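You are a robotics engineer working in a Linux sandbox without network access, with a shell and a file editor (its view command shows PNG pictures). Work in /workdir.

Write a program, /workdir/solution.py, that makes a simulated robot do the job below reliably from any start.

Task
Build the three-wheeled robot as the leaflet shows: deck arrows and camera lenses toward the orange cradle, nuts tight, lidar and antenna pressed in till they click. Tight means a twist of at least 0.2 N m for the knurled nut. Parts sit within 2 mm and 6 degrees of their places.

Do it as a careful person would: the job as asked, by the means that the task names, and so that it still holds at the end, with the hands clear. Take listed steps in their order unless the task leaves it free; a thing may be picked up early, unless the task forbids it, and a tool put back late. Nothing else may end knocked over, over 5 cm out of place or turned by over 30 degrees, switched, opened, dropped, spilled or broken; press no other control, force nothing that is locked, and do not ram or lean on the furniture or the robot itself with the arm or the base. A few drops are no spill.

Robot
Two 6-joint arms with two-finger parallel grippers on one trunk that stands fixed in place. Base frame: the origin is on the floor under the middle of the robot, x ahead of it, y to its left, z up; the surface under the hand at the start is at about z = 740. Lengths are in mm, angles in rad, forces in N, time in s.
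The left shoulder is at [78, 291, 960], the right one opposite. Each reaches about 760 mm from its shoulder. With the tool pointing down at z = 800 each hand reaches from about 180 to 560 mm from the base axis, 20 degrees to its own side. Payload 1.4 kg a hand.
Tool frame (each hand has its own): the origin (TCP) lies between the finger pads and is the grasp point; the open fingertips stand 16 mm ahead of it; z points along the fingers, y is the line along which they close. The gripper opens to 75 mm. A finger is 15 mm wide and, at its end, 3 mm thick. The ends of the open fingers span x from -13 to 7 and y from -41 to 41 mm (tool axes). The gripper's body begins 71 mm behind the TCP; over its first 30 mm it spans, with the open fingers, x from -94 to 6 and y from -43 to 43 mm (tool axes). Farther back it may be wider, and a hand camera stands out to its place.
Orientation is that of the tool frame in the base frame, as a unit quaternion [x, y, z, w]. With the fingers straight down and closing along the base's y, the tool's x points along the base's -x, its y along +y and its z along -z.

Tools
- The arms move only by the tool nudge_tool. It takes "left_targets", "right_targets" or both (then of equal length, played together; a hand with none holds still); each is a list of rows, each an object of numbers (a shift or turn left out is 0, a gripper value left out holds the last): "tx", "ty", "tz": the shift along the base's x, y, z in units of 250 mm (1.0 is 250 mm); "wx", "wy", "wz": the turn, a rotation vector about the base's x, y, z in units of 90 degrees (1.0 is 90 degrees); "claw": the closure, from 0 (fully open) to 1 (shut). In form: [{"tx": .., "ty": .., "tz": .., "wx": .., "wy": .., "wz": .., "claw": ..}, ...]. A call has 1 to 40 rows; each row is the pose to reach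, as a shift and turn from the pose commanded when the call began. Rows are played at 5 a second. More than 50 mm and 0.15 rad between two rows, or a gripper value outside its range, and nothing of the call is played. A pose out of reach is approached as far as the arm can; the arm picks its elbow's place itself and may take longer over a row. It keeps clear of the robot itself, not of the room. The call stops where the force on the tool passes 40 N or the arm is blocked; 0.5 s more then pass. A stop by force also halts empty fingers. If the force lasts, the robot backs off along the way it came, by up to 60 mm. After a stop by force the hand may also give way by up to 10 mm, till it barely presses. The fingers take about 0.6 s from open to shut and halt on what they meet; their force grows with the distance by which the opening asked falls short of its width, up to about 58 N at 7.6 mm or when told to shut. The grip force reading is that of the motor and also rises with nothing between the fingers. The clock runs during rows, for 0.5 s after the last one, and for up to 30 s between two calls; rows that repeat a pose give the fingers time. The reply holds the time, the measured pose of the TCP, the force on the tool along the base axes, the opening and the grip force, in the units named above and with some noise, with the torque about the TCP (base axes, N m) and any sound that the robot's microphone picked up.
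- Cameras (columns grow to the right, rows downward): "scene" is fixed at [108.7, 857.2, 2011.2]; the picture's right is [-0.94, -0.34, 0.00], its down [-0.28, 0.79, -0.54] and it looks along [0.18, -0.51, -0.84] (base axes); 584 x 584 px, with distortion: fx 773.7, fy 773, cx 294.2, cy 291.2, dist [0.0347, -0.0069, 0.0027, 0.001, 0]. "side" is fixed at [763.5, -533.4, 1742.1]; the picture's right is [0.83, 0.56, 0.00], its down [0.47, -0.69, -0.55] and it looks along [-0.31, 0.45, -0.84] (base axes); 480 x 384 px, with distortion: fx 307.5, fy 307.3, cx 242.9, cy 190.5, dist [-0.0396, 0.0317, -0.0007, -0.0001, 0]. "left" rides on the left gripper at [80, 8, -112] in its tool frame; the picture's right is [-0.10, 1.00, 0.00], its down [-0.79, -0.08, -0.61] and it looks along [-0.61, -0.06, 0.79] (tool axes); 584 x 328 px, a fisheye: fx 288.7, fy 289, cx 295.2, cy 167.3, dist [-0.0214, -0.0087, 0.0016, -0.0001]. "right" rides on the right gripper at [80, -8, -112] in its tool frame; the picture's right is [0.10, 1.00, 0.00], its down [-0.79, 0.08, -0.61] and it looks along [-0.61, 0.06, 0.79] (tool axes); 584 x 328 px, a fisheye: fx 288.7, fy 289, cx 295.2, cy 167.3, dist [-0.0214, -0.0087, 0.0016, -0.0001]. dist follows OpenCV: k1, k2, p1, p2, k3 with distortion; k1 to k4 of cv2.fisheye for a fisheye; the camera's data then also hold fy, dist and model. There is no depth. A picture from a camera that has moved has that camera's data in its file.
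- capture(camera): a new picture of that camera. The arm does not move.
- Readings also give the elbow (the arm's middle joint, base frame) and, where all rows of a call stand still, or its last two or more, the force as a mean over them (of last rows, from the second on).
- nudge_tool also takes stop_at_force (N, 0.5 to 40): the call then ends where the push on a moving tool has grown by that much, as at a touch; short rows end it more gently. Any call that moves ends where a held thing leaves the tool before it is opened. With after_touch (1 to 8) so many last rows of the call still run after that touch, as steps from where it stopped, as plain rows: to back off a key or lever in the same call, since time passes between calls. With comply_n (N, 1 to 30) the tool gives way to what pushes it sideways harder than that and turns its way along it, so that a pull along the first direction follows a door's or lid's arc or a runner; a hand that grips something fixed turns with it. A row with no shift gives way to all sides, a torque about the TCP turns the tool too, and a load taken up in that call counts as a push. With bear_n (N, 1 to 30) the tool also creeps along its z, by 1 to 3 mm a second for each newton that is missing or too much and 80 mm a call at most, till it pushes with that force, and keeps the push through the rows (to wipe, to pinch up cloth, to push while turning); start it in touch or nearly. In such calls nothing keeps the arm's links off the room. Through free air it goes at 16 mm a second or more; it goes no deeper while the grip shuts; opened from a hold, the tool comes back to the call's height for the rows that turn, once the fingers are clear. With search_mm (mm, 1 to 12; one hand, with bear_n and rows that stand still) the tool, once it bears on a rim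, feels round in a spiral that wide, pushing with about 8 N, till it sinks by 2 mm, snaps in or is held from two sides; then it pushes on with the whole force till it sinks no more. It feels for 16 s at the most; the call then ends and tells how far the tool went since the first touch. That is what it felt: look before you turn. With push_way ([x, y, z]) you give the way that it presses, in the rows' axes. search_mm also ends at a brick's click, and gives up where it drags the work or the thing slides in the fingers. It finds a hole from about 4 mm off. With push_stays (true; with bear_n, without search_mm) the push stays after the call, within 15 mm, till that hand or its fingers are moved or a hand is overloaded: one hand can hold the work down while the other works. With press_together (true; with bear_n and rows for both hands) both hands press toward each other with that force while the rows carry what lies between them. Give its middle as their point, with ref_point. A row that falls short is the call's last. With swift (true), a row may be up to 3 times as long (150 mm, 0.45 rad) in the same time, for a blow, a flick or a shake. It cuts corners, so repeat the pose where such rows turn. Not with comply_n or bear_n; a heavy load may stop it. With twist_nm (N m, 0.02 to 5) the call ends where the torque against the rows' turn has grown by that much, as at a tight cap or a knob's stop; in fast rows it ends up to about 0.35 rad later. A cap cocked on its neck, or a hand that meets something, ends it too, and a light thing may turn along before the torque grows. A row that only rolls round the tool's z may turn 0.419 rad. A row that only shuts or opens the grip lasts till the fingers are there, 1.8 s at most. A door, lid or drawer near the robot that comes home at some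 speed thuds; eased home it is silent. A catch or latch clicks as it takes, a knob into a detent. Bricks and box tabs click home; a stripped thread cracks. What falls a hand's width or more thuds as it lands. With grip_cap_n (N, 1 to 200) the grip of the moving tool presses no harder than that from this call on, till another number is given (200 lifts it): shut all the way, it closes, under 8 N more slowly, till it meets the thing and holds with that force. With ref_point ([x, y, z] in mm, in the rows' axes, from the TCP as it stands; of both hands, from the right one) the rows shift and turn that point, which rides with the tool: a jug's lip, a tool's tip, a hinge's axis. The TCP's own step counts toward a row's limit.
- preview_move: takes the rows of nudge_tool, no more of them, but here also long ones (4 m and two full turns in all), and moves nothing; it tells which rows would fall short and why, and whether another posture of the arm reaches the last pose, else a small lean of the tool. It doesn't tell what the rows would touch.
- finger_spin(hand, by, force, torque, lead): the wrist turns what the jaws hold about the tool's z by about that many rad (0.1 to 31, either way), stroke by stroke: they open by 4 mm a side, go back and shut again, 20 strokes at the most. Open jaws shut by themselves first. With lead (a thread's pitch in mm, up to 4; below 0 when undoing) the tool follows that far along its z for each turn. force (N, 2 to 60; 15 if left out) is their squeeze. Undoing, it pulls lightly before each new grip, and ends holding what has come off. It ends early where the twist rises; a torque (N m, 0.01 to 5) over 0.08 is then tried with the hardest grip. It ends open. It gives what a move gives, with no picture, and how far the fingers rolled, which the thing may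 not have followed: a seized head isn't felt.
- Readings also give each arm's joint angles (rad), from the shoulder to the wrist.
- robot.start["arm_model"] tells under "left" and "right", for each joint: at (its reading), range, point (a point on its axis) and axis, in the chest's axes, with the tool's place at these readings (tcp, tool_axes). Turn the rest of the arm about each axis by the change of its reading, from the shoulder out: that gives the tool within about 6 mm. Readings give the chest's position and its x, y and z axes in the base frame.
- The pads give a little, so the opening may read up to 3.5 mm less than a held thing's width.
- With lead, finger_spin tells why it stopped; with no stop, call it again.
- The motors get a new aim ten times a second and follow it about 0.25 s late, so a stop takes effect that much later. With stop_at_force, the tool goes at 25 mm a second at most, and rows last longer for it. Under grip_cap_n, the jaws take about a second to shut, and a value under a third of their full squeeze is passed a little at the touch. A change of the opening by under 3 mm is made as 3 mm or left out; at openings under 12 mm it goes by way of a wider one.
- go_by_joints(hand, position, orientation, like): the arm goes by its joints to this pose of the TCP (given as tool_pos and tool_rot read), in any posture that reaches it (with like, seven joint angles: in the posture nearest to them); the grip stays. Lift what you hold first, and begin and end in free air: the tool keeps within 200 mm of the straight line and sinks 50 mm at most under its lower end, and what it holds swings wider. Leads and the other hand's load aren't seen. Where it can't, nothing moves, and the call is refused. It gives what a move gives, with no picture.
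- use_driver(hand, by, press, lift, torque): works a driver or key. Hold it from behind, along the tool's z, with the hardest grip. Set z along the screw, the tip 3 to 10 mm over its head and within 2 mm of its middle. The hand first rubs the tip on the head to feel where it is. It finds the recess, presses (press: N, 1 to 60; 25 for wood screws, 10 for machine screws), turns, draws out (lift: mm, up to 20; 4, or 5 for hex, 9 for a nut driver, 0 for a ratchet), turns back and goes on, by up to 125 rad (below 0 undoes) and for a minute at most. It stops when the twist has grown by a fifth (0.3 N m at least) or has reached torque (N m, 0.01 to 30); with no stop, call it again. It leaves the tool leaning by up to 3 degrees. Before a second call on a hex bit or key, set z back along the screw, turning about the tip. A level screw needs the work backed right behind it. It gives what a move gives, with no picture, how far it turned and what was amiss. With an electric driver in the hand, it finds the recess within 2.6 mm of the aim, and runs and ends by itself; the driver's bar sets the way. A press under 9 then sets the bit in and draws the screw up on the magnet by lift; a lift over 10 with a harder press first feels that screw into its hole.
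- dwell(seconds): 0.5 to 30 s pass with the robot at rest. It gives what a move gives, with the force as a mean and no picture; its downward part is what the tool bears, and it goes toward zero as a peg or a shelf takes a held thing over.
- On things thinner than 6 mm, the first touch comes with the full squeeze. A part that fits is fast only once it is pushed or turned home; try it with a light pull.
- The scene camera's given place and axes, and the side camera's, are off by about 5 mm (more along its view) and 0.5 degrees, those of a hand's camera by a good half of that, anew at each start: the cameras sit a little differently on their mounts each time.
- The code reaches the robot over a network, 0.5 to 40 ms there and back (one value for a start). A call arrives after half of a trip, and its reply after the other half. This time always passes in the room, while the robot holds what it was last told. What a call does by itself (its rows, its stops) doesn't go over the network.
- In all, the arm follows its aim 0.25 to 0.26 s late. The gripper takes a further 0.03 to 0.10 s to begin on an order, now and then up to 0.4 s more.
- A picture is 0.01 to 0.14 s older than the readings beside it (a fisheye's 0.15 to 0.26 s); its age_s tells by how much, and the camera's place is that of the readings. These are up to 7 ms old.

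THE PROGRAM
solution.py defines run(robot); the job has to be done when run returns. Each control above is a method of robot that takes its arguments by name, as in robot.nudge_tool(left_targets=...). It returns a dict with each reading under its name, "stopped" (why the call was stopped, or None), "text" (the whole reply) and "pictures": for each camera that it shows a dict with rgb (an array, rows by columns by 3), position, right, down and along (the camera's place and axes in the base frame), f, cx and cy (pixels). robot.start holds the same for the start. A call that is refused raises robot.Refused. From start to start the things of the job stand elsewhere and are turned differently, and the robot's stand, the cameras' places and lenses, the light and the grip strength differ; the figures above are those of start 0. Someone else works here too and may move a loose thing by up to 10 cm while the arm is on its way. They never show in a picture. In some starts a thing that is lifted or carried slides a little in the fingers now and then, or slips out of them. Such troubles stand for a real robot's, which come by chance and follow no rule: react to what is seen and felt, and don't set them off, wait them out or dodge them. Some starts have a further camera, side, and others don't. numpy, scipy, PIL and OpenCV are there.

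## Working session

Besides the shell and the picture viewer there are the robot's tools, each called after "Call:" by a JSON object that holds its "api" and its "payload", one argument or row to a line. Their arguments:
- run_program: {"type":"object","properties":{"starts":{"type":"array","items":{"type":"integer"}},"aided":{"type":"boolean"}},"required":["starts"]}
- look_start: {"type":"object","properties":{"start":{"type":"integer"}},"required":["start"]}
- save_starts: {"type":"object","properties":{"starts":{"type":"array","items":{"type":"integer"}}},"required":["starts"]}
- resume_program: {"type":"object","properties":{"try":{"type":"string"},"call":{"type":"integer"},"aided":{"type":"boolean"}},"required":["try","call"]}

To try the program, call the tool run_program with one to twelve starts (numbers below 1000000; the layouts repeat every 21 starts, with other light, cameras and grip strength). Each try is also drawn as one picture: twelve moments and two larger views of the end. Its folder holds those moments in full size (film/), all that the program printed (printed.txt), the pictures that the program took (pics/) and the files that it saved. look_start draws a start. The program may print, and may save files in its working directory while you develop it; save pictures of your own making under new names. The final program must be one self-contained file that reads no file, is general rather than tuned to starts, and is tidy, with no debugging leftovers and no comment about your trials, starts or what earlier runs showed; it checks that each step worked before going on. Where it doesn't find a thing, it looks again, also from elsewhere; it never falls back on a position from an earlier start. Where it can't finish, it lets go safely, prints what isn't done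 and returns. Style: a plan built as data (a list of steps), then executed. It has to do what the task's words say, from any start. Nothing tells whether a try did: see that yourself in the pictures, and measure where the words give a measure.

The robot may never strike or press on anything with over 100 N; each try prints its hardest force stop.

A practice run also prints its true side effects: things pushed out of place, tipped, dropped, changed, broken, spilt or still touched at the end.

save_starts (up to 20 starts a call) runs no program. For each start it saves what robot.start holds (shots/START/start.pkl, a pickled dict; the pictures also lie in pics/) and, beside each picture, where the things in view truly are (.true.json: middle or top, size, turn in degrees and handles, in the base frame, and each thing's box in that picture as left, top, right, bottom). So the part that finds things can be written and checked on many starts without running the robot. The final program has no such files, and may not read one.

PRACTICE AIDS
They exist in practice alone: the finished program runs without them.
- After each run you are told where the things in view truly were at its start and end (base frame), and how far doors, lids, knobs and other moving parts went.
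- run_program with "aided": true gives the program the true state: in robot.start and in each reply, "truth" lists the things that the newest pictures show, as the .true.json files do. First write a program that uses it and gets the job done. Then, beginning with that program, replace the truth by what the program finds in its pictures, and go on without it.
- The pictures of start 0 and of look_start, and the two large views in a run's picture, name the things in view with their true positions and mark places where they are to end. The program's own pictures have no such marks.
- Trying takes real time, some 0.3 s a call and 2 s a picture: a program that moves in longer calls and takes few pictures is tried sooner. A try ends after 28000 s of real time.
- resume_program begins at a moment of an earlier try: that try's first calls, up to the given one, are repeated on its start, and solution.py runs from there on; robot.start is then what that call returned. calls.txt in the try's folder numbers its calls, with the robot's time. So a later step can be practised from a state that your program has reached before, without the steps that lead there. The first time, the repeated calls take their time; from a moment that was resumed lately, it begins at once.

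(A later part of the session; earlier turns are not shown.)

```bash
cd /workdir; cat src/c_parts.py; cat dev/dv.py; cat dev/m_drop.py
```

```text
# ---------------------------------------------------------------- the kit, the station and the hand

STUD_OUT, STUD_TOP = 66.0, 131.0
THIRDS = turn("z", np.arange(3) * 2 * np.pi / 3)
STATION = turn("z", np.pi)
LYING = turn("y", np.pi / 2)
BENCH_AREA = np.array([(-235, -620), (465, 615)])
DECK_RACKS = np.array([(45, 235, 12), (45, -235, 12)])


def hexagon(far, near):
    half = (near - far / 2) / np.sin(np.pi / 3)
    return np.vstack(carry(THIRDS, [(far, -half, 0), (far, half, 0)]))[:, :2]


def cradle(material):
    return [box(xs, (side * inner, side * 22.2), (29.9, 41.3), material) for side in (-1, 1)
            for xs, inner in (((59.9, 96.2), 18.7), ((59.9, 63.3), 14.1), ((92.7, 96.2), 14.1))]


def rim(middle, half_x, half_y, top, material):
    """A rectangular frame on a deck, given by its inner half sizes."""
    wall = 2.25
    x0, x1, y = middle - half_x, middle + half_x, half_y + wall
    return [box(xs, ys, (3.5, top), material) for xs, ys in (
        ((x0 - wall, x0), (-y, y)), ((x1, x1 + wall), (-y, y)),
        ((x0 - wall, x1 + wall), (half_y, y)), ((x0 - wall, x1 + wall), (-y, -half_y)))]


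def deck(material, arrows):
    solids = [cylinder(86.05, 0, 3.5, material, sides=72),
              *threefold([cylinder(3.25, 1, 3.55, "hole", (-STUD_OUT, 0), sides=12)])]
    for x, y in arrows:
        solids += [prism([(x, y - 13.2), (x, y + 13.2), (x + 15.6, y)], 1, 3.6, "orange"),
                   box((x - 10.3, x), (y - 4.8, y + 4.8), (1, 3.6), "orange")]
    return solids


def rollers():
    """The two staggered rows of barrels round a wheel's hub."""
    barrel = np.vstack([cylinder(5.1, 0, end, "rubber", top_radius=3.5, sides=12)[0] for end in (-8.2, 8.2)])
    return [(carry(turn("x", k * np.pi / 6) @ shift((35.7, 25.9)[k % 2], 22), barrel), "rubber") for k in range(12)]


def spacer(half, material):
    return [cylinder(7, -half, half, material), cylinder(3.05, -half - 0.05, half + 0.05, "hole", sides=12)]


# Sections of a finger: z, x from, x to, gap to the pad's plane, thickness at the front and at the back.
FINGER = np.array([(14.3, -4.6, 6.6, 0, 2.7, 2), (-12.4, -28.9, 6.6, 0.35, 7.5, 3), (-40, -60, 7.1, 2.1, 18.4, 7)])


def finger(side):
    sections = [[(front, side * gap, z), (front, side * thick, z), (back, side * gap, z), (back, side * thin, z)]
                for z, back, front, gap, thick, thin in FINGER]
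    return [(np.array(a + b), "gripper") for a, b in zip(sections, sections[1:])]


def racks():
    """The racks on the bench, from the middle of the jig, in which the chassis' orange cradle points along -x."""
    solids = [box((-158, -121), (165, 385), (0, 16), "fixture"), box((-188, -163), (-406, -135), (0, 6), "fixture"),
              box((-20, 110), (-408, -372), (0, 14.5), "fixture"), box((-25, 115), (-418, -360), (0, 4), "fixture")]
    solids += [box((-158, -121), (y + side * 18.7, y + side * 22.7), (16, 22), "fixture")
               for y in (190, 275, 360) for side in (-1, 1)]
    solids += [box((-5, 95), (y - 5, y + 5), (0, 12), "fixture") for y in (-280, -190, 190, 280)]
    solids += [cylinder(2.5, 6, 20, "steel", (-175, -155 - 46 * k), sides=8) for k in range(6)]
    return solids


CHASSIS = [prism(hexagon(96.7, 80), 25.9, 29.9, "plate"), *cradle("orange"), *threefold(cradle("black"))[6:],
           *threefold([cylinder(2.85, 29.9, 130.6, "steel", (-STUD_OUT, 0), sides=16)])]
JIG = [prism(hexagon(92.7, 75.8), 0, 25.9, "wood"),
       *threefold([box((-89.8, -81), (-14.75, 14.75), (26.4, 33.4), "dark"),
                   box((-89.8, -75.8), (-14.75, 14.75), (0, 26.4), "wood")])]
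SOLIDS = {
    "station": CHASSIS + JIG,
    "chassis": CHASSIS,
    "jig": JIG,
    "racks": racks(),
    "trunk": [box((-80, 167), (-433, 433), (798, 861), "unknown"), box((-80, 110), (-300, 300), (0, 798), "unknown"),
              cylinder(32, 861, 1900, "unknown", (-48, 0), sides=8),
              *(cylinder(46, 861, 985, "unknown", arm_base(hand)[:2], sides=8) for hand in HANDS)],
    "leaflet": [box((0, 192), (-210, 210), (0, 3), "paper"),
                *moved(turn("y", radians(29.5)), [box((0, 3), (-210, 210), (1, 303), "paper")]),
                (np.array([(x, y, z) for x, z in ((6, 3), (190, 3), (125, 210)) for y in (-140.0, 140.0)]), "unknown")],
    "drive": [box((-13.55, 13.55), (-17.55, 17.55), (-14.45, 14.45), "alloy"),
              *moved(LYING, [cylinder(11.9, -43.7, -13.55, "steel"), cylinder(11.9, -51.5, -43.7, "black"),
                             cylinder(18.2, 21.1, 40.5, "blue")]), *rollers()],
    "short": spacer(15, "ink"),
    "long": spacer(25, "red"),
    "lower": [*deck("teal", [(-12.8, -62.2), (-12.8, 62.2)]), *rim(-8.1, 18.95, 36.95, 16, "rim"),
              *rim(52.1, 17.95, 28.95, 11, "rim")],
    "upper": [*deck("white", [(-27.5, -50.1)]), *rim(57.9, 12.9, 33.9, 11, "black"),
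              cylinder(18.5, 3.5, 17, "black", sides=32), cylinder(10.1, 3.5, 17.05, "hole"),
              cylinder(7.5, 3.5, 12.6, "brass", (-30.2, 52)), cylinder(3.6, 3.5, 12.65, "hole", (-30.2, 52), sides=12)],
    "nut": [cylinder(13.1, 6.3, 17, "brass"), cylinder(5.9, 0, 6.3, "brass"),
            cylinder(2.8, -0.05, 17.05, "hole", sides=12)],
    "battery": [box((-17.65, 17.65), (-35.5, 35.5), (0, 30), "yellow"), box((-12, 12), (-25, 25), (1, 30.1), "label")],
    "computer": [box((-16.5, 16.5), (-27.6, 27.6), (0, 16.7), "purple"),
                 box((-12.9, 12.9), (-22.5, 22.5), (16.7, 22), "fins")],
    "stereo": [box((-11.5, 11.5), (-32.55, 32.55), (0, 27.55), "case"),
               box((0, 11.6), (-30, 30), (11, 24.9), "black")],
    "lidar": [cylinder(9.1, 0, 8.3, "black"), cylinder(24.65, 8.3, 22.3, "dark", sides=32),
              cylinder(23.1, 22.3, 43.35, "black", sides=32), cylinder(23.05, 23, 43.4, "dark", sides=32)],
    "antenna": [cylinder(3.2, -8, 0, "brass", sides=12), cylinder(6.2, 0, 24.4, "black", sides=16),
                cylinder(4.6, 24.4, 78, "black", top_radius=3.6, sides=16)],
    "finger+": finger(1),
    "finger-": finger(-1),
    "palm": [box((-98, 10), (-66, 66), (-75, -38), "unknown"), cylinder(33, -260, -75, "unknown", (-44, 0), sides=8),
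             box((-20, 68), (-12, 12), (-122, -106), "unknown")],
}
SHAPES = {kind: Shape(solids) for kind, solids in SOLIDS.items()}

UPRIGHT = np.eye(4)[None]
SIDES = (*turn("x", radians([90, 270])), *turn("y", radians([90, 270])))
TUMBLES = (*SIDES, turn("x", np.pi))
ROUND = turn("z", np.arange(24) * np.pi / 12)
HALF_TURNS = turn("z", np.array([0, np.pi]))
ROUND_BOTH_WAYS = np.concatenate([ROUND, ROUND @ turn("x", np.pi)])


@dataclass
class Kind:
    """What the bodies of one shape have in common: how they stand, the turns that don't matter, how they may fall."""
    name: str
    stances: np.ndarray
    turns: np.ndarray
    tumbles: tuple = ()
    tilts: float = radians(2)
    raised: float = 1.0
    swing: float = np.pi


KINDS = {
    "station": Kind("chassis in its jig", STATION[None], UPRIGHT),
    "leaflet": Kind("leaflet", UPRIGHT, UPRIGHT, tilts=radians(0.01), raised=0, swing=0.6),
    "lower": Kind("lower deck", UPRIGHT, UPRIGHT, tilts=radians(6)),
    "upper": Kind("upper deck", UPRIGHT, UPRIGHT, tilts=radians(6)),
    "battery": Kind("battery", UPRIGHT, HALF_TURNS, TUMBLES),
    "computer": Kind("computer", UPRIGHT, HALF_TURNS, TUMBLES),
    "drive": Kind("drive unit", turn("y", radians([-11.3, -11.3, -11.3, 0])) @ turn("x", radians([0, -16, 16, 0])),
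                  UPRIGHT, tuple(turn("y", radians(-11.3)) @ SIDES[:2]), radians(9)),
    "lidar": Kind("lidar", turn("y", radians([0, 27])), ROUND, TUMBLES[::2], radians(5)),
    "antenna": Kind("antenna", np.array([np.eye(4), turn("y", radians(91))]), ROUND),
    "long": Kind("long spacer", np.array([np.eye(4), LYING]), ROUND_BOTH_WAYS, tilts=radians(6)),
    "nut": Kind("nut", UPRIGHT, ROUND, TUMBLES[::2]),
    "stereo": Kind("stereo camera", UPRIGHT, UPRIGHT, SIDES),
    "short": Kind("short spacer", np.array([np.eye(4), LYING]), ROUND_BOTH_WAYS, tilts=radians(6)),
}


def finger_balls():
    """Balls (x, y, z, radius) that fill the finger on the side of +y, its pad at y = 0."""
    balls = []
    for z in (14.5, 11, 7, 3, -2, -8, -15, -23, -32, -42, -52):
        back = np.interp(-z, (-16, 12.4, 40, 52), (-5, -29, -60, -96))
        radius = np.interp(-z, (-16, 12.4, 40, 52), (1.5, 3.7, 9.2, 12))
        count = int((7 - back - 2 * radius) / max(4, 1.5 * radius)) + 2
        balls += [(x, radius, z, radius) for x in np.linspace(back + radius, 7 - radius, count)]
    return np.array(balls)


FINGER_BALLS = finger_balls()
PALM_BALLS = np.array([(x, y, -66, 12) for x in np.linspace(-85, -2, 6) for y in np.linspace(-32, 32, 5)]
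                      + [(x, y, -88, 14) for x in np.linspace(-80, -8, 4) for y in (-29, 0, 29)]
                      + [(-44, 0, z, 31) for z in (-110, -135, -165)] + [(x, 0, -114, 7) for x in range(0, 70, 12)])


def hand_balls(hand, opening):
    """Balls that fill a hand, in its tool frame. They swell away from the tips, where the hand's place is less sure."""
    one = FINGER_BALLS + (0, opening / 2, 0, 0)
    balls = np.vstack([one, one * (1, -1, 1, 1), PALM_BALLS, (82, -8 * SIDE[hand], -115, 16)])
    balls[:, 3] += 0.025 * np.maximum(np.hypot(balls[:, 0], balls[:, 2]) - 30, 0)
    return balls


def link_balls(hand, joints):
    """Balls along the wrist and the arm, in the base frame."""
    frames = arm_frames(hand, joints)
    along = [(3, [(-64, 0, 72, 40), (0, 0, 30, 38), (0, 0, 0, 42)]),
             (2, [(0, 0, 0, 50), (-55, 0, 45, 52), *((-60, 0, z, 44) for z in (100, 150, 200))]),
             (1, [(0, 0, 264 * u, 48) for u in (0.55, 0.78)])]
    return np.concatenate([placed(frames[link], np.array(balls, float)) for link, balls in along], -2)


def placed(frame, balls):
    middles = carry(frame, balls[:, :3])
    return np.concatenate([middles, np.broadcast_to(balls[:, 3:], middles.shape[:-1] + (1,))], -1)


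import os; os.environ["OPENBLAS_NUM_THREADS"]="1"
import sys,pickle,glob,json,time,os
sys.path.insert(0,'/workdir/dev')
for f in sorted(glob.glob('/workdir/src/*.py'))+['/workdir/dev/tail.py']: exec(compile(open(f).read(),f,'exec'))
from base import runlog,pics,load,things,save
ECHO=True; SAVE=False
Builder=globals().get('Builder',Hands)
def rundir(run):
    a=str(run).split('_'); return glob.glob(f'/workdir/runs/{int(a[0]):03d}_'+('start'+a[1] if len(a)>1 else '*'))[0]
def tape(run):
    L=pickle.load(open(rundir(run)+'/tape.pkl','rb'))
    for e in L:
        for p in e[2].get('pictures',{}).values(): p['rgb']=cv2.imdecode(np.frombuffer(p['rgb'],np.uint8),1)
    return L
def state(run,n): return thaw(open(f'{rundir(run)}/state_{n}.bin','rb').read())
class Replay:
    """feeds the recorded replies in order, whatever is asked"""
    class Refused(Exception): pass
    class End(BaseException): pass
    def __init__(s,L,i=0,stop=None): s.L=L; s.i=i; s.start=L[i][2]; s.stop=stop or len(L)-1
    def __getattr__(s,name):
        def call(**kw):
            if s.i>=s.stop: raise Replay.End()
            s.i+=1; e=s.L[s.i]
            assert e[0]==name and set(e[1])>={k for k in kw if 'targets' in k} and e[1].get('camera')==kw.get('camera'),(s.i,e[0],list(e[1]),name,list(kw))
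            return e[2]
        return call
def rd(S,r):
    for h in HANDS:
        q=np.array(r[h+'_joint angles']); s=SIDE[h]; q=np.array([s*q[0],q[1],q[3],q[4],s*(q[5]-np.pi/2),s*q[6]])
        S.read(h,q,r[h+'_gripper_width'])
def draw(S,pic,bodies,sc=2,label=''):
    im=cv2.resize((255*(pic.rgb/255.)**.75).astype(np.uint8),None,fx=sc,fy=sc,interpolation=cv2.INTER_CUBIC)
    for b in bodies:
        e=S.edges(pic,b,1500)
        if e is None: continue
        for p,t in zip(e.pixels,e.trust):
            x,y=np.round((p+.5)*sc-.5).astype(int); im[y:y+1+(sc>2),x:x+1+(sc>2)]=(0,255,0) if t>.9 else (255,0,255)
    cv2.putText(im,str(label),(4,14),0,.5,(255,255,0),1); return im
def sheet(ims,cols,path='/workdir/tmp/a.png'):
    H=max(i.shape[0] for i in ims);W=max(i.shape[1] for i in ims); m=np.zeros(((len(ims)+cols-1)//cols*H,cols*W,3),np.uint8)
    for k,i in enumerate(ims): m[k//cols*H:k//cols*H+i.shape[0],k%cols*W:k%cols*W+i.shape[1]]=i
    save(path,m)
def truthpose(t):
    n=t['name']; c=np.array(t['centre']); Y=turn('z',radians(t['yaw'])); P=pose(at=c)@Y
    if n=='drive unit': return 'drive',P@turn('y',-radians(min(t['tilt'],11.5)))@shift(6)
    if 'spacer' in n: return n.split()[0],P@turn('x',radians(t['tilt']))
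    if 'deck' in n: return n.split()[0],P@turn('z',-np.pi/2)@shift(z=-t['size'][2]/2)
    k={'robot battery':'battery','robot computer':'computer','stereo camera':'stereo','knurled nut':'nut'}[n]
    return k,P@turn('z',-np.pi/2)@shift(z=-t['size'][2]/2)
CENTRES={0:(425,-20),4:(475,-70),6:(475,30)}
def centre(lay):
    if lay%21 in CENTRES: return CENTRES[lay%21]
    c=[t['centre'] for t in things(lay%21) if t['name']=='upper deck'][0]; return c[0]-45,c[1]+235

def views(run):
    """yields (index, camera, picture data, last readings) and every reading in between via cb"""
    L=tape(run); return L
class Feed:
    """walks a tape: readings go into the rig, pictures are returned"""
    class Refused(Exception): pass
    def __init__(s,run,rig=None,i=0):
        s.L=tape(run); s.i=i; s.start=s.L[0][2]; s.rig=rig or Rig(s); s.S=s.rig.sight
    def next(s):
        while s.i+1<len(s.L):
            s.i+=1; n,kw,r,_=s.L[s.i]
            if n=='capture': return s.S.take(kw['camera'],r['pictures'][kw['camera']])
            if 'refused' not in r: s.rig.take_in(r)
def last_state(run):
    return state(run,max(int(f.split('_')[-1][:-4]) for f in glob.glob(rundir(run)+'/state_*.bin')))
def start_of(run): return int(rundir(run).split('start')[-1])
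NAMES = {"drive": "drive unit", "stereo": "stereo camera", "battery": "robot battery", "computer": "robot computer", "nut": "knurled nut", "lidar": "round lidar"}
def dev_main(robot):
    B = Builder(Eyes(Rig(robot))); eyes, S, rig = B.eyes, B.sight, B.rig; rnd = np.random.default_rng(int(abs(robot.start["left_tool_pos"][0] * 10 + robot.start["right_tool_pos"][1] * 100)))
    eyes.calibrate(); eyes.survey(); checkpoint(eyes, "surveyed")
    def truth(kind, near):
        try:
            for e in _TAPE.log[:-8:-1]:
                ts = e[2].get("truth") or []; ts = next(v for v in ts.values() if isinstance(v, list)) if isinstance(ts, dict) else ts
                ts = [t for t in ts if t["name"] == NAMES[kind]]
                if ts: return {"tilt": 0, **{k: v for k, v in min(ts, key=lambda t: norm(np.array(t["centre"]) - near)).items() if k in ("centre", "yaw", "tilt")}}
        except Exception: note(traceback.format_exc())
    def study(kind, known, tag):
        new = [b for b in eyes.parts(kind) if b not in known]
        if not new: note("SAMPLE", tag, kind, "lost"); return
        body = new[0]; mid = carry(S.where(body), body.shape.middle); ways = []
        for slope in (55, 40):
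            p = eyes.look(eyes.nearest_arm(mid), mid, 170, 260, slope, unlike=ways); ways.append(unit(S.where(p)[:3, 2] * (1, 1, 0)))
        t = truth(kind, mid); eyes.sample = body, t
        note("SAMPLE", tag, kind, mid, S.where(body)[2, :3], t); checkpoint(eyes, "sample")
        if kind in ("drive", "stereo") and t and norm(np.array(t["centre"]) - mid) < 15 and (45 < t["tilt"] < 135) != (abs(S.where(body)[2, 2]) < 0.7):
            f = S.where(body); axis = f[:3, 0 if kind == "drive" else 1]
            fs = Search.turned(kind, f, spin(np.outer(radians(np.arange(-180, 180, 3)), axis)))
            g = fs[np.argmin(abs(fs[:, 2, 2] - abs(np.cos(radians(t["tilt"])))))]; g[2, 3] -= Search.lift(kind, g[None])[0]
            S.belief.put(body, g, spread(2, 2, 2, 8, 8, 3)); note("corrected", [S.fit(p, body, 0.3) for p in eyes.album[-2:]])
        return body
    order = ["drive", "stereo", "nut", "drive", "stereo", "battery", "drive", "nut", "stereo", "computer", "drive", "lidar"]
    order = order[3 * rnd.integers(4):] + order * 3
    for kind in order:
        step = Step(kind, "chassis", shift(60, 0, 150), 10); body = None
        for again in range(2):
            try:
                eyes.keep(0); eyes.hints = {kind: B.seat_frame(step)[None]}
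                bodies = [body] if body else sorted(B.candidates(step), key=lambda b: (S.where(b)[2, 2] < -0.5) + rnd.random())
                for body in bodies:
                    spots = B.planner.spots(body)[0][:, 0]; seats = shift(z=60) @ spots[spots[:, 2, 2] > 0.95]; seats = seats[rnd.permutation(len(seats))[:8]]
                    if move := B.planner.plan(body, seats, np.zeros((2, len(seats))), 20, 0.5): break
                else: note("no move", kind); break
                known = [b for b in eyes.parts(kind) if b is not body]; arm = move.arm; tumbled = S.where(body)[2, 2] < 0.7
                if not B.pick(body, move): break
                arm.rise(HOVER, pace=15); B.see(arm, [arm.hand])
                if tumbled and not move.final:
                    B.set_down(arm, move.target); note("righting", move.target[2, :3], body in S.bodies)
                    body = study(kind, known, "righted")
                    break
                n = 4000; places = carry(spots, body.shape.middle[None])[:, 0]; places = places[:len(places) // 2 + 1]
                frames = pose(spin(unit(rnd.normal(size=(n, 3)) * (1, 1, 0)) * rnd.uniform(0, 1.6, (n, 1))), places[rnd.integers(len(places), size=n)] + UP * rnd.uniform(50, 170)) @ turn("z", rnd.uniform(0, 6.3, n)) @ shift(*-body.shape.middle)
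                q = arm.joints_for(frames @ inverse(S.belief.values[body])); ok = np.flatnonzero(arm.strain(q) < 1)[:300]
                ok = ok[Space(arm).clearance(q[ok]) > 25]
                lean = abs(frames[ok, 2, 1 if kind == "drive" else 0]) if kind != "nut" else 1 - frames[ok, 2, 2]
                pick = ok[np.argmin(abs(lean - (rnd.uniform(0.5, 1) if kind != "nut" else rnd.uniform(0, 0.15))))]
                travel(arm, q[pick]); note("drop", kind, S.where(body)[:3, 3], S.where(body)[2, :3])
                arm.grip(OPEN); S.release(body, spread(3, 3, 3, 5, 5, 5)); arm.friction.weigh(0); arm.rise(HOVER); eyes.keep(0); checkpoint(eyes, "dropped"); eyes.relocate([body])
                body = study(kind, known, "dropped")
                if not body or S.where(body)[2, 2] > 0.7 or kind != "drive": break
            except rig.troubles as trouble:
                note("TROUBLE", trouble, "" if isinstance(trouble, Trouble) else traceback.format_exc())
                with suppress(*rig.troubles): B.recover(step)
                break
```

```bash
cd /workdir; cat src/d_vision.py
```

```text
# ---------------------------------------------------------------- pictures

class Picture:
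    """One picture with its lens, and with what the arms hid from it."""

    def __init__(self, camera, data):
        self.camera, self.rgb = camera, np.asarray(data["rgb"])
        self.focal = np.array([data["f"], data.get("fy", data["f"])])
        self.centre = np.array([data["cx"], data["cy"]])
        self.fisheye = data.get("model") == "fisheye"
        self.dist = np.asarray(data.get("dist", np.zeros(5)), float)
        u, _, v = np.linalg.svd(np.array([data["right"], data["down"], data["along"]], float).T)
        self.read_pose = pose(u @ v, data["position"])
        self.size = np.array(self.rgb.shape[1::-1])
        self.bench_colour = self.posture = None
        self.fingers, self.hands, self.links = [], [], np.zeros((0, 4))

    @property
    @lru_cache(maxsize=3)
    def tones(self):
        """The colours, balanced by the bench's. Where the light is too much for the camera, it is taken to be white."""
        raw = self.rgb.astype(np.float32)
        whites, clipped = raw / self.bench_colour / WHITE, np.clip((raw - 238) / 12, 0, 1)
        whites += clipped * (np.maximum(whites.max(2), clipped.min(2))[..., None] - whites)
        return cv2.GaussianBlur((whites * WHITE @ TO_TONES).astype(np.float32), (0, 0), 0.6)

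    def pixels(self, points):
        """Pixels of points that are given in the camera's frame."""
        k = self.dist
        if self.fisheye:
            off = np.hypot(points[..., 0], points[..., 1]) + 1e-9
            angle = np.minimum(np.arctan2(off, points[..., 2]), 1.4)
            flat = points[..., :2] * (angle * np.polyval([*k[3::-1], 1], angle ** 2) / off)[..., None]
        else:
            x, y = (np.clip(points[..., i] / np.maximum(points[..., 2], 1e-3), -1.3, 1.3) for i in (0, 1))
            r2 = x * x + y * y
            gain = np.polyval([k[4], k[1], k[0], 1], r2)
            flat = np.stack([x * gain + 2 * k[2] * x * y + k[3] * (r2 + 2 * x * x),
                             y * gain + k[2] * (r2 + 2 * y * y) + 2 * k[3] * x * y], -1)
        return flat * self.focal + self.centre

    def rays(self, pixels):
        matrix = np.array([[self.focal[0], 0, self.centre[0]], [0, self.focal[1], self.centre[1]], [0, 0, 1]])
        undo = cv2.fisheye.undistortPoints if self.fisheye else cv2.undistortPoints
        flat = undo(np.ascontiguousarray(pixels, float).reshape(-1, 1, 2), matrix, self.dist)[:, 0]
        return unit(np.c_[flat, np.ones(len(flat))])

    def shows(self, pixels, border=3, vignette=True):
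        inside = ((pixels > border) & (pixels < self.size - 1 - border)).all(-1)
        if self.fisheye and vignette:
            inside &= norm((pixels - self.centre) / self.focal, axis=-1) < 0.98
        return inside


def sample(image, pixels):
    """The image's values at a two-dimensional array of pixels."""
    pixels = np.asarray(pixels, np.float32)
    return cv2.remap(image, pixels[..., 0], pixels[..., 1], cv2.INTER_LINEAR, borderMode=cv2.BORDER_REPLICATE)


def explained(seen, expected, material):
    """Like likeness, but a face may also lie in shadow, or something unknown may cover it."""
    plain = (material == MATERIAL["bench"]) | (material == MATERIAL["fixture"])
    dimmed = expected - np.where(plain, 0.24, 0.45)[..., None].astype(np.float32) * np.array([1, 0, 0], np.float32)
    shadow = np.where(plain, MATERIAL["shadow"], material)
    anything = 2.6 - 8 * (abs(seen[..., 1]) + abs(seen[..., 2])).clip(0, 0.3)
    return np.maximum(np.maximum(likeness(seen, expected, material), likeness(seen, dimmed, shadow) - 1), anything)


# ---------------------------------------------------------------- what is known, and how well

# How far the joints truly are from their readings, as mean and spread in degrees: a fixed zero, sag for
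# each N m of load, play against the last motion, and a rest that follows no rule.
JOINT_ERRORS = {
    "zero": ((0, 0, 0, 0, 0, 0), (0.6, 0.7, 0.8, 3.3, 2.2, 2.6)),
    "sag": ((0, 0.03, 0, 0.7, 1.0, 0), (0, 0.04, 0.08, 0.3, 0.6, 0)),
    "play": ((-0.15, -0.04, -0.03, -0.25, -0.1, -0.25), (0.07, 0.07, 0.07, 0.2, 0.1, 0.15)),
    "rest": ((0, 0, 0, 0, 0, 0), (0.08, 0.08, 0.1, 0.25, 0.15, 0.15)),
}
# How far an arm's base may be from its place, and its upper arm from its length.
BUILD_ERRORS = {"base": spread(11, 9, 3.5, 0.4, 0.5, 0.1), "length": spread(2.5, 0, 0, 0, 0, 0)}
EDGE_COUNT, EDGE_NOISE = 30, 0.45
GRAIN = 0.65  # Close up, edges are measured in steps of this length, and not in pixels.


class Belief:
    """A Kalman filter over named blocks of six numbers, each a pose or a plain vector."""

    def __init__(self):
        self.values, self.slots, self.cov = {}, {}, np.zeros((0, 0))

    def copy(self):
        twin = Belief()
        twin.values, twin.slots, twin.cov = dict(self.values), dict(self.slots), self.cov.copy()
        return twin

    def span(self, name):
        return slice(6 * self.slots[name], 6 * self.slots[name] + 6)

    def put(self, name, value, cov, follows=None):
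        """(Re)defines a block whose error is noise of this covariance plus a linear map of other blocks' errors."""
        if name not in self.slots:
            self.slots[name] = min(set(range(len(self.slots) + 1)) - set(self.slots.values()))
            self.cov = np.pad(self.cov, (0, max(0, 6 * self.slots[name] + 6 - len(self.cov))))
        mapping = self.matrix(follows or {})
        cross, span = mapping @ self.cov, self.span(name)
        self.cov[span], self.cov[:, span] = cross, cross.T
        self.cov[span, span] = cross @ mapping.T + cov
        self.values[name] = value

    def loosen(self, name, cov):
        self.cov[self.span(name), self.span(name)] += cov

    def drop(self, name):
        self.slots.pop(name, None)
        self.values.pop(name, None)

    def matrix(self, parts):
        out = np.zeros((6, len(self.cov)))
        for name, part in parts.items():
            out[:, self.span(name)] += part
        return out

    def stepped(self, values, step):
        return {name: twisted(value, step[self.span(name)]) if value.ndim == 2 else value + step[self.span(name)]
                for name, value in values.items()}


@dataclass(eq=False)
class Body:
    """A rigid thing. Its pose is a block of the belief, in the base frame or in that of the hand that holds it."""
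    kind: str
    shape: Shape
    hand: str = None
    seated: bool = False

    @property
    def name(self):
        return KINDS[self.kind].name


@dataclass
class Posture:
    """An arm as it was read, and the factors by which the blocks of its error model turn its joints."""
    hand: str
    joints: np.ndarray
    tool: np.ndarray
    factors: dict


@dataclass
class Edges:
    """Points on a body's visible edges, with the edges found across each of them in a picture."""
    index: np.ndarray
    pixels: np.ndarray
    normals: np.ndarray
    slopes: np.ndarray
    steps: np.ndarray
    filters: np.ndarray
    trust: np.ndarray
    offsets: np.ndarray = None
    scores: np.ndarray = None


class Sight:
    """Keeps the belief about arms, cameras and bodies, and corrects it from pictures."""

    def __init__(self):
        self.belief, self.bodies, self.postures, self.openings = Belief(), [], {}, {}
        self.bench_colours, self.station = {}, shift(470, 0, BENCH)
        self.random = np.random.default_rng(1)
        self.fingers = {}
        for hand in HANDS:
            for block, (mean, sigma) in JOINT_ERRORS.items():
                self.belief.put((hand, block), radians(mean), np.diag(radians(sigma) ** 2))
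            self.belief.put((hand, "base"), pose(at=arm_base(hand)) @ turn("y", radians(-0.85)), BUILD_ERRORS["base"])
            self.belief.put((hand, "length"), np.zeros(6), BUILD_ERRORS["length"])
            self.belief.put((hand, "mount"), np.eye(4), spread(1.8, 1.8, 3.5, 0.25, 0.25, 0.25))
            self.fingers[hand] = [Body(kind, SHAPES[kind], hand) for kind in ("finger+", "finger-", "palm")]
        self.add("trunk", np.eye(4), np.zeros((6, 6)))

    # ---- arms and cameras

    def read(self, hand, joints, opening):
        """Takes in an arm's readings. The part of its error that follows no rule fades as its joints move."""
        old = self.postures.get(hand)
        play = np.zeros(6)
        if old:
            travel = joints - old.joints
            travel *= abs(travel) > 0.0015
            play = np.clip(old.factors[hand, "play"] + travel / 0.004, -1, 1)
            keep = np.exp(-abs(travel) / 0.25 - norm(travel) / 1.0 - 0.05 * (travel != 0))
            block = hand, "rest"
            self.belief.put(block, self.belief.values[block] * keep,
                            np.diag(radians(JOINT_ERRORS["rest"][1]) ** 2 * (1 - keep ** 2)), {block: np.diag(keep)})
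        self.postures[hand] = Posture(hand, joints, tool_at(hand, joints), self.factors(hand, joints, play))
        self.openings[hand] = opening
        for body, side in zip(self.fingers[hand], (0.5, -0.5, 0)):
            self.belief.put(body, shift(y=side * opening), spread(0.1, 0.3, 0.1, 0.02, 0.02, 0.02))

    @staticmethod
    def factors(hand, joints, play):
        return {(hand, "zero"): np.ones(6), (hand, "sag"): gravity_load(hand, joints),
                (hand, "play"): play, (hand, "rest"): np.ones(6)}

    def joint_error(self, factors):
        return sum(self.belief.values[block] * factor for block, factor in factors.items())

    def take(self, camera, data):
        picture = Picture(camera, data)
        if camera in HANDS:
            now = self.postures[camera]
            rest = camera, "rest"
            self.belief.put(picture, self.belief.values[rest], np.diag(radians([0.02] * 6) ** 2), {rest: np.eye(6)})
            factors = {picture if block == rest else block: factor for block, factor in now.factors.items()}
            picture.posture = Posture(camera, now.joints, picture.read_pose, factors)
            picture.fingers = [(body.shape, inverse(picture.read_pose) @ now.tool @ self.belief.values[body])
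                               for body in self.fingers[camera]]
        elif camera not in self.belief.values:
            self.belief.put(camera, np.eye(4), spread(5, 5, 8, 0.5, 0.5, 0.5))
        others = [hand for hand in HANDS if hand != camera]
        picture.hands = [(body.shape, self.where(body)) for hand in others for body in self.fingers[hand]]
        picture.links = np.vstack([link_balls(hand, self.joints(hand)) for hand in others])
        picture.bench_colour = self.bench_colour(picture)
        return picture

    def bench_colour(self, picture):
        pixels = np.stack(np.meshgrid(*(np.arange(6, n, 12) for n in picture.size)), -1).reshape(-1, 2)
        pixels = pixels[picture.shows(pixels)]
        _, material, _ = self.cast(picture, picture.rays(pixels))
        colours = picture.rgb[pixels[:, 1], pixels[:, 0]][material == MATERIAL["bench"]].astype(float)
        if len(colours) > 40:
            level = colours.sum(1)
            middling = (level >= np.percentile(level, 35)) & (level <= np.percentile(level, 70))
            self.bench_colours[picture.camera] = np.median(colours[middling], axis=0) + 1
        return self.bench_colours.get(picture.camera, np.full(3, 125.0))

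    def true_frame(self, posture, local=np.eye(4)):
        """Where a frame that rides on the tool truly is, and how that depends on the blocks."""
        hand, joints = posture.hand, posture.joints + self.joint_error(posture.factors)
        longer, stand = self.longer(hand), self.stand(hand)
        frame = tool_at(hand, joints, longer) @ inverse(tool_at(hand, posture.joints)) @ posture.tool
        slopes = twist_axes(stand) @ jacobian(hand, joints, (frame @ local)[:3, 3], longer)
        parts = {block: slopes * factor for block, factor in posture.factors.items()}
        parts[hand, "base"] = twist_at((stand @ frame @ local - self.belief.values[hand, "base"])[:3, 3])
        parts[hand, "length"] = np.pad((turn("z", joints[0]) @ turn("y", joints[1]))[:3, 2:3], ((0, 3), (0, 5)))
        return stand @ frame, parts

    def doubt(self, hand, share):
        """Takes back this share of what has been learnt about the arm."""
        for block, cov in {**BUILD_ERRORS, "zero": np.diag(radians(JOINT_ERRORS["zero"][1]) ** 2)}.items():
            self.belief.loosen((hand, block), share * cov)

    def longer(self, hand):
        return self.belief.values[hand, "length"][0]

    def stand(self, hand):
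        """Takes poses from where the arm should stand to where it does."""
        return self.belief.values[hand, "base"] @ pose(at=-arm_base(hand))

    def joints(self, hand):
        """The arm's true joint angles."""
        return self.postures[hand].joints + self.joint_error(self.postures[hand].factors)

    def linked(self, thing):
        """Pose of a body or of a picture's camera in the base frame, and its slopes by the blocks."""
        if isinstance(thing, Picture):
            block = (thing.camera, "mount") if thing.posture else thing.camera
            local = self.belief.values[block]
            parent, parts = self.true_frame(thing.posture, local) if thing.posture else (thing.read_pose, {})
        else:
            block, local = thing, self.belief.values[thing]
            parent, parts = self.true_frame(self.postures[thing.hand], local) if thing.hand else (np.eye(4), {})
        return parent @ local, {**parts, block: twist_axes(parent)}

    def where(self, thing):
        return self.linked(thing)[0]

    def tool(self, hand):
        return self.true_frame(self.postures[hand])[0]

    def relation(self, body, other):
        """Matrix from the belief's error to the body's twist against another thing, about the body's origin."""
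        (frame, parts), (other_frame, other_parts) = self.linked(body), self.linked(other)
        offset = frame[:3, 3] - other_frame[:3, 3]
        return self.belief.matrix(parts) - twist_at(offset) @ self.belief.matrix(other_parts)

    # ---- bodies

    def add(self, kind, frame, cov, follows=None):
        body = Body(kind, SHAPES[kind])
        self.bodies.append(body)
        self.belief.put(body, frame, cov, follows)
        return body

    def forget(self, thing):
        self.belief.drop(thing)
        if thing in self.bodies:
            self.bodies.remove(thing)

    def attach(self, body, hand, grasp):
        """The pads centre a part and turn it square to them; along them it stays as it was."""
        slip = twist_between(np.eye(4), inverse(self.tool(hand)) @ self.where(body) @ grasp) * (1, 0, 1, 0, 1, 0)
        body.hand = hand
        self.belief.put(body, twisted(np.eye(4), slip) @ inverse(grasp), np.zeros((6, 6)))
        self.loosen_grip(body, spread(1.2, 0.4, 1.2, 1.5, 2, 1.5))

    def loosen_grip(self, body, cov):
        lever = twist_at(self.belief.values[body][:3, 3])
        self.belief.loosen(body, lever @ cov @ lever.T)

    def release(self, body, cov):
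        frame, parts = self.linked(body)
        body.hand = None
        self.belief.put(body, frame, cov, parts)

    def tie(self, body, base, frame, cov):
        """Takes the body to be at this frame, give or take the covariance, and to share the errors of the base."""
        base_frame, parts = self.linked(base)
        lever = twist_at(frame[:3, 3] - base_frame[:3, 3])
        self.belief.put(body, frame, cov, {block: lever @ part for block, part in parts.items()})

    def nudge(self, bodies, step, cov):
        """Takes these bodies to have moved as one by this step, give or take a twist about the first."""
        origin, levers = self.where(bodies[0])[:3, 3], np.zeros((len(self.belief.cov), 6))
        for body in bodies:
            levers[self.belief.span(body)] = twist_at(self.where(body)[:3, 3] - origin)
            self.belief.values[body] = pose(at=step) @ self.belief.values[body]
        self.belief.cov += levers @ cov @ levers.T

    def on_bench(self, points, margin=5):
        spot = carry(inverse(self.station), points)[..., :2]
        return ((spot > BENCH_AREA[0] + margin) & (spot < BENCH_AREA[1] - margin)).all(-1)

    def cast(self, picture, rays, skip=None):
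        """Depth, material and normal that each ray of the picture should meet."""
        camera = self.where(picture)
        origin, ways = camera[:3, 3], rays @ camera[:3, :3].T
        depth = np.where(ways[:, 2] < -0.01, (BENCH - origin[2]) / np.minimum(ways[:, 2], -0.01), 1e5)
        spots = origin + ways * depth[:, None]
        beside_trunk = (spots[:, 0] < 205) & (abs(spots[:, 1]) < 460)
        material = np.select([~self.on_bench(spots), beside_trunk], [MATERIAL["unknown"], MATERIAL["gloom"]],
                             MATERIAL["bench"])
        normal = np.tile(UP, (len(rays), 1))
        toward = picture.links[:, :3] - origin
        along = ways @ toward.T
        covered = (((toward ** 2).sum(1) - along ** 2 < (picture.links[:, 3] + 12) ** 2) & (along > 0)).any(1)
        depth[covered], material[covered] = 1, MATERIAL["unknown"]
        scene = [(body.shape, self.where(body)) for body in self.bodies if body is not skip] + picture.hands
        if picture.posture:
            unmounted = camera @ inverse(self.belief.values[picture.camera, "mount"])
            scene += [(shape, unmounted @ local) for shape, local in picture.fingers]
        for shape, frame in scene:
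            toward = carry(frame, shape.middle) - origin
            along = ways @ toward
            aimed = np.flatnonzero((toward @ toward - along ** 2 < shape.radius ** 2) & (along > -shape.radius))
            for near in (aimed[first:first + 2000] for first in range(0, len(aimed), 2000)):
                far, stuff, facing = shape.hit(carry(inverse(frame), origin), ways[near] @ frame[:3, :3])
                closer = far < depth[near]
                near = near[closer]
                depth[near], material[near], normal[near] = far[closer], stuff[closer], facing[closer] @ frame[:3, :3].T
        return depth, material, normal

    def presence(self, picture, body):
        """How much better the picture's colours agree with the body than with its absence, and over how many pixels."""
        shape, frame, camera = body.shape, self.where(body), self.where(picture)
        relative = inverse(camera) @ frame
        points = carry(relative, shape.skin)
        rays, depth, pixels = unit(points), norm(points, axis=1), picture.pixels(points)
        facing = -(shape.skin_normals @ relative[:3, :3].T * rays).sum(1)
        seen = np.flatnonzero((facing > 0.1) & picture.shows(pixels))
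        if len(seen):
            seen = seen[self.cast(picture, rays[seen])[0] > depth[seen] - 2]
        if not len(seen):
            return 0.0, 0.0
        found = shades(sample(picture.tones, pixels[None, seen])[0])
        _, behind, normal = self.cast(picture, rays[seen], body)
        material = shape.skin_materials[seen]
        gain = (likeness(found, shades(lit(material, shape.skin_normals[seen] @ frame[2, :3])), material)
                - explained(found, shades(lit(behind, normal[:, 2])), behind))
        area = shape.skin_areas()[seen] * facing[seen] * (picture.focal[0] / depth[seen]) ** 2
        return np.clip(gain, -4, 6) @ area / area.sum(), area.sum()

    # ---- fitting a body to a picture

    def edges(self, picture, body, most=320):
        """The body's edges that the picture should show, with the step in tones that is expected across each."""
        shape, frame, camera = body.shape, self.where(body), self.where(picture)
        relative = inverse(camera) @ frame
        toward = shape.edge_points - inverse(relative)[:3, 3]
        front = [(faces * toward).sum(1) < 0 for faces in shape.edge_faces]
        index = np.flatnonzero(np.where(shape.edge_round, front[0] != front[1], front[0] | front[1]))
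        points = carry(relative, shape.edge_points[index])
        pixels = picture.pixels(points)
        ways = picture.pixels(points + 0.2 * shape.edge_ways[index] @ relative[:3, :3].T) - pixels
        across = norm(ways, axis=1) * norm(points, axis=1) > 0.05 * picture.focal[0]
        seen = np.flatnonzero(picture.shows(pixels) & across)
        grain = np.clip(GRAIN * picture.focal[0] / norm(points, axis=1), 1, 3)[:, None]
        cells = np.c_[pixels[seen] // (2.5 * np.median(grain)), np.arctan2(ways[seen, 1], ways[seen, 0]) % np.pi // 0.8]
        seen = seen[np.unique(cells, axis=0, return_index=True)[1]]
        seen = self.random.permutation(seen)[:3 * most]
        if len(seen):
            seen = seen[self.cast(picture, unit(points[seen]))[0] > norm(points[seen], axis=1) - 0.7][:int(1.4 * most)]
        if len(seen) < 6:
            return None
        index, points, pixels, grain = index[seen], points[seen], pixels[seen], grain[seen]
        normals = unit(ways[seen])[:, ::-1] * (1, -1) * grain
        beside = pixels + np.array([-1.6, -0.3, 0.3, 1.6])[:, None, None] * normals
        hits = self.cast(picture, picture.rays(beside))
        depth, material, facing = (column.reshape(4, len(seen), *column.shape[1:]) for column in hits)
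        tones = lit(material, facing[..., 2])
        steps = tones[2] - tones[1]
        varies = np.hypot(*(MATERIAL_TABLE[material[1:3], 3] * tones[1:3, :, 0] + 0.05))
        filters = steps / np.c_[varies, [0.12] * len(seen), [0.12] * len(seen)] ** 2
        trust = np.sqrt((filters * steps).sum(1))
        real = (material[1] != material[2]) | ((facing[1] * facing[2]).sum(1) < 0.8) | (abs(depth[1] - depth[2]) > 6)
        clutter = norm(tones[0] - tones[1], axis=1) + norm(tones[3] - tones[2], axis=1)
        usable = real & (clutter < 0.6 * norm(steps, axis=1) + 0.05)
        gripper = material == MATERIAL["gripper"]
        usable &= gripper[1] != gripper[2] if body.kind.startswith("finger") else ~gripper.any(0)
        gradient = np.stack([(picture.pixels(points + 0.1 * way) - pixels) * 10 for way in camera[:3, :3]], -1)
        gradient = (gradient * normals[..., None]).sum(1) / grain ** 2
        slopes = np.c_[gradient, np.cross(carry(camera, points) - frame[:3, 3], gradient)]
        keep = np.flatnonzero(usable)[:most]
        if len(keep) < 6:
            return None
        return Edges(*(a[keep] for a in (index, pixels, normals, slopes, steps, filters, trust)))

    @staticmethod
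    def search(picture, edges, reach):
        """Finds the likeliest few edges across each point."""
        offsets = np.arange(-reach - 1.5, reach + 1.6, 0.5)
        line = edges.pixels[:, None] + offsets[:, None] * edges.normals[:, None]
        along = (edges.normals[:, ::-1] * (1, -1))[:, None]
        profile = sum(sample(picture.tones, line + k * along) for k in (-1, 0, 1)) / 3
        change = profile[:, 4:] - profile[:, :-4]
        sure = edges.trust > 0.9
        expected = np.maximum((edges.filters * edges.steps).sum(1), 1e-6)
        response = np.where(sure[:, None], (change * edges.filters[:, None]).sum(2) / (0.5 * expected[:, None]),
                            abs(change[..., 0]) / 0.2)
        before, middle, after = response[:, :-2], response[:, 1:-1], response[:, 2:]
        peak = (middle > before) & (middle >= after) & (middle > 0.12) & picture.shows(line[:, 3:-3], 1)
        exact = offsets[3:-3] + 0.25 * (after - before) / np.maximum(2 * middle - before - after, 1e-6)
        score = np.where(peak, np.tanh(1.6 * middle), 0)
        best = np.argsort(-score / (1 + (exact / (1.5 * reach)) ** 2), axis=1)[:, :3 if reach < 8 else 5]
        edges.offsets = np.clip(np.take_along_axis(exact, best, 1), -99, 99)
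        edges.scores = np.take_along_axis(score, best, 1)

    def match(self, edges, cov, reach):
        """The twist that best lays the edges on those found: information, its gradient and the share matched."""
        weight = np.clip(edges.trust / 2, 0.25, 1)
        weight *= min(1, EDGE_COUNT / weight.sum())
        root = np.linalg.cholesky(cov)
        slopes = edges.slopes @ root

        def agree(guesses, width):
            misses = edges.offsets - (guesses @ slopes.T)[..., None]
            fits = edges.scores / (1 + (misses / width) ** 2) ** 2
            best = fits.argmax(-1)[..., None]
            fits, misses = (np.take_along_axis(a, best, -1)[..., 0] for a in (fits, misses))
            return fits * weight, misses, 2 * fits @ weight - (guesses ** 2).sum(1) / 2

        guesses = np.zeros((1, 6))
        if reach > 6:
            tried = self.random.normal(size=(40 * int(reach), 6))
            guesses = np.vstack([guesses, tried[np.argsort(-agree(tried, max(2, reach / 6))[2])[:int(reach)]]])
        for width in np.r_[np.geomspace(max(2.5, reach / 5), 1.3, 8), 1.3, 1.3]:
            fits, misses, _ = agree(guesses, width)
            fits = fits / (EDGE_NOISE * width / 1.3) ** 2
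            curvature = np.einsum("gn,ni,nj->gij", fits, slopes, slopes, optimize=True) + np.eye(6)
            guesses = guesses + np.linalg.solve(curvature, ((fits * misses) @ slopes - guesses)[..., None])[..., 0]
        fits, misses, merit = agree(guesses, 1.3)
        best = merit.argmax()
        share = agree(guesses[best:best + 1], 2.0)[0].sum() / weight.sum()
        weighted = edges.slopes.T * fits[best] / EDGE_NOISE ** 2
        return weighted @ edges.slopes, weighted @ (misses[best] + slopes @ guesses[best]), share

    def fit(self, picture, body, least=0.45):
        """Corrects the belief by the body's edges in the picture, if at least that share of them is found.

        Gives the share, 0 if it is less, and None where the picture shows too little of the body.
        """
        belief = self.belief
        prior, step, slack = belief.values, np.zeros(len(belief.cov)), np.inf
        for _ in range(5):
            edges = self.edges(picture, body)
            if edges is None:
                belief.values = prior
                return None
            relation = self.relation(body, picture)
            cross = belief.cov @ relation.T
            cov, done = relation @ cross + spread(0.02, 0.02, 0.02, 0.01, 0.01, 0.01), relation @ step
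            unsure = np.sqrt(np.percentile(((edges.slopes @ cov) * edges.slopes).sum(1), 80))
            if min(slack, unsure) > 7:
                step, slack = cross @ np.linalg.solve(cov, Canvas(self, picture, body).align(self, body, cov)), 4
                belief.values = belief.stepped(prior, step)
                continue
            slack = min(slack, unsure)
            reach = np.ceil(2.8 * slack + 2.5)
            self.search(picture, edges, reach)
            information, gradient, share = self.match(edges, cov * (slack / unsure) ** 2, reach)
            gain = cross @ np.linalg.inv(np.eye(6) + information @ cov)
            step, slack = gain @ (gradient + information @ done), 1.2
            belief.values = belief.stepped(prior, step)
            if np.percentile(abs(edges.slopes @ (relation @ step - done)), 90) < 1.2:
                break
        if not body.kind.startswith("finger"): note("   fit", picture.camera, body.kind, share, len(edges.index), self.presence(picture, body), "moved", relation @ step * np.repeat([1, 57.3], 3), "sd", np.sqrt(np.diag(cov)) * np.repeat([1, 57.3], 3))  #dbg
        if share < least:
            belief.values = prior
            return 0.0
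        belief.cov -= gain @ information @ cross.T
        belief.cov = (belief.cov + belief.cov.T) / 2
        return share
```

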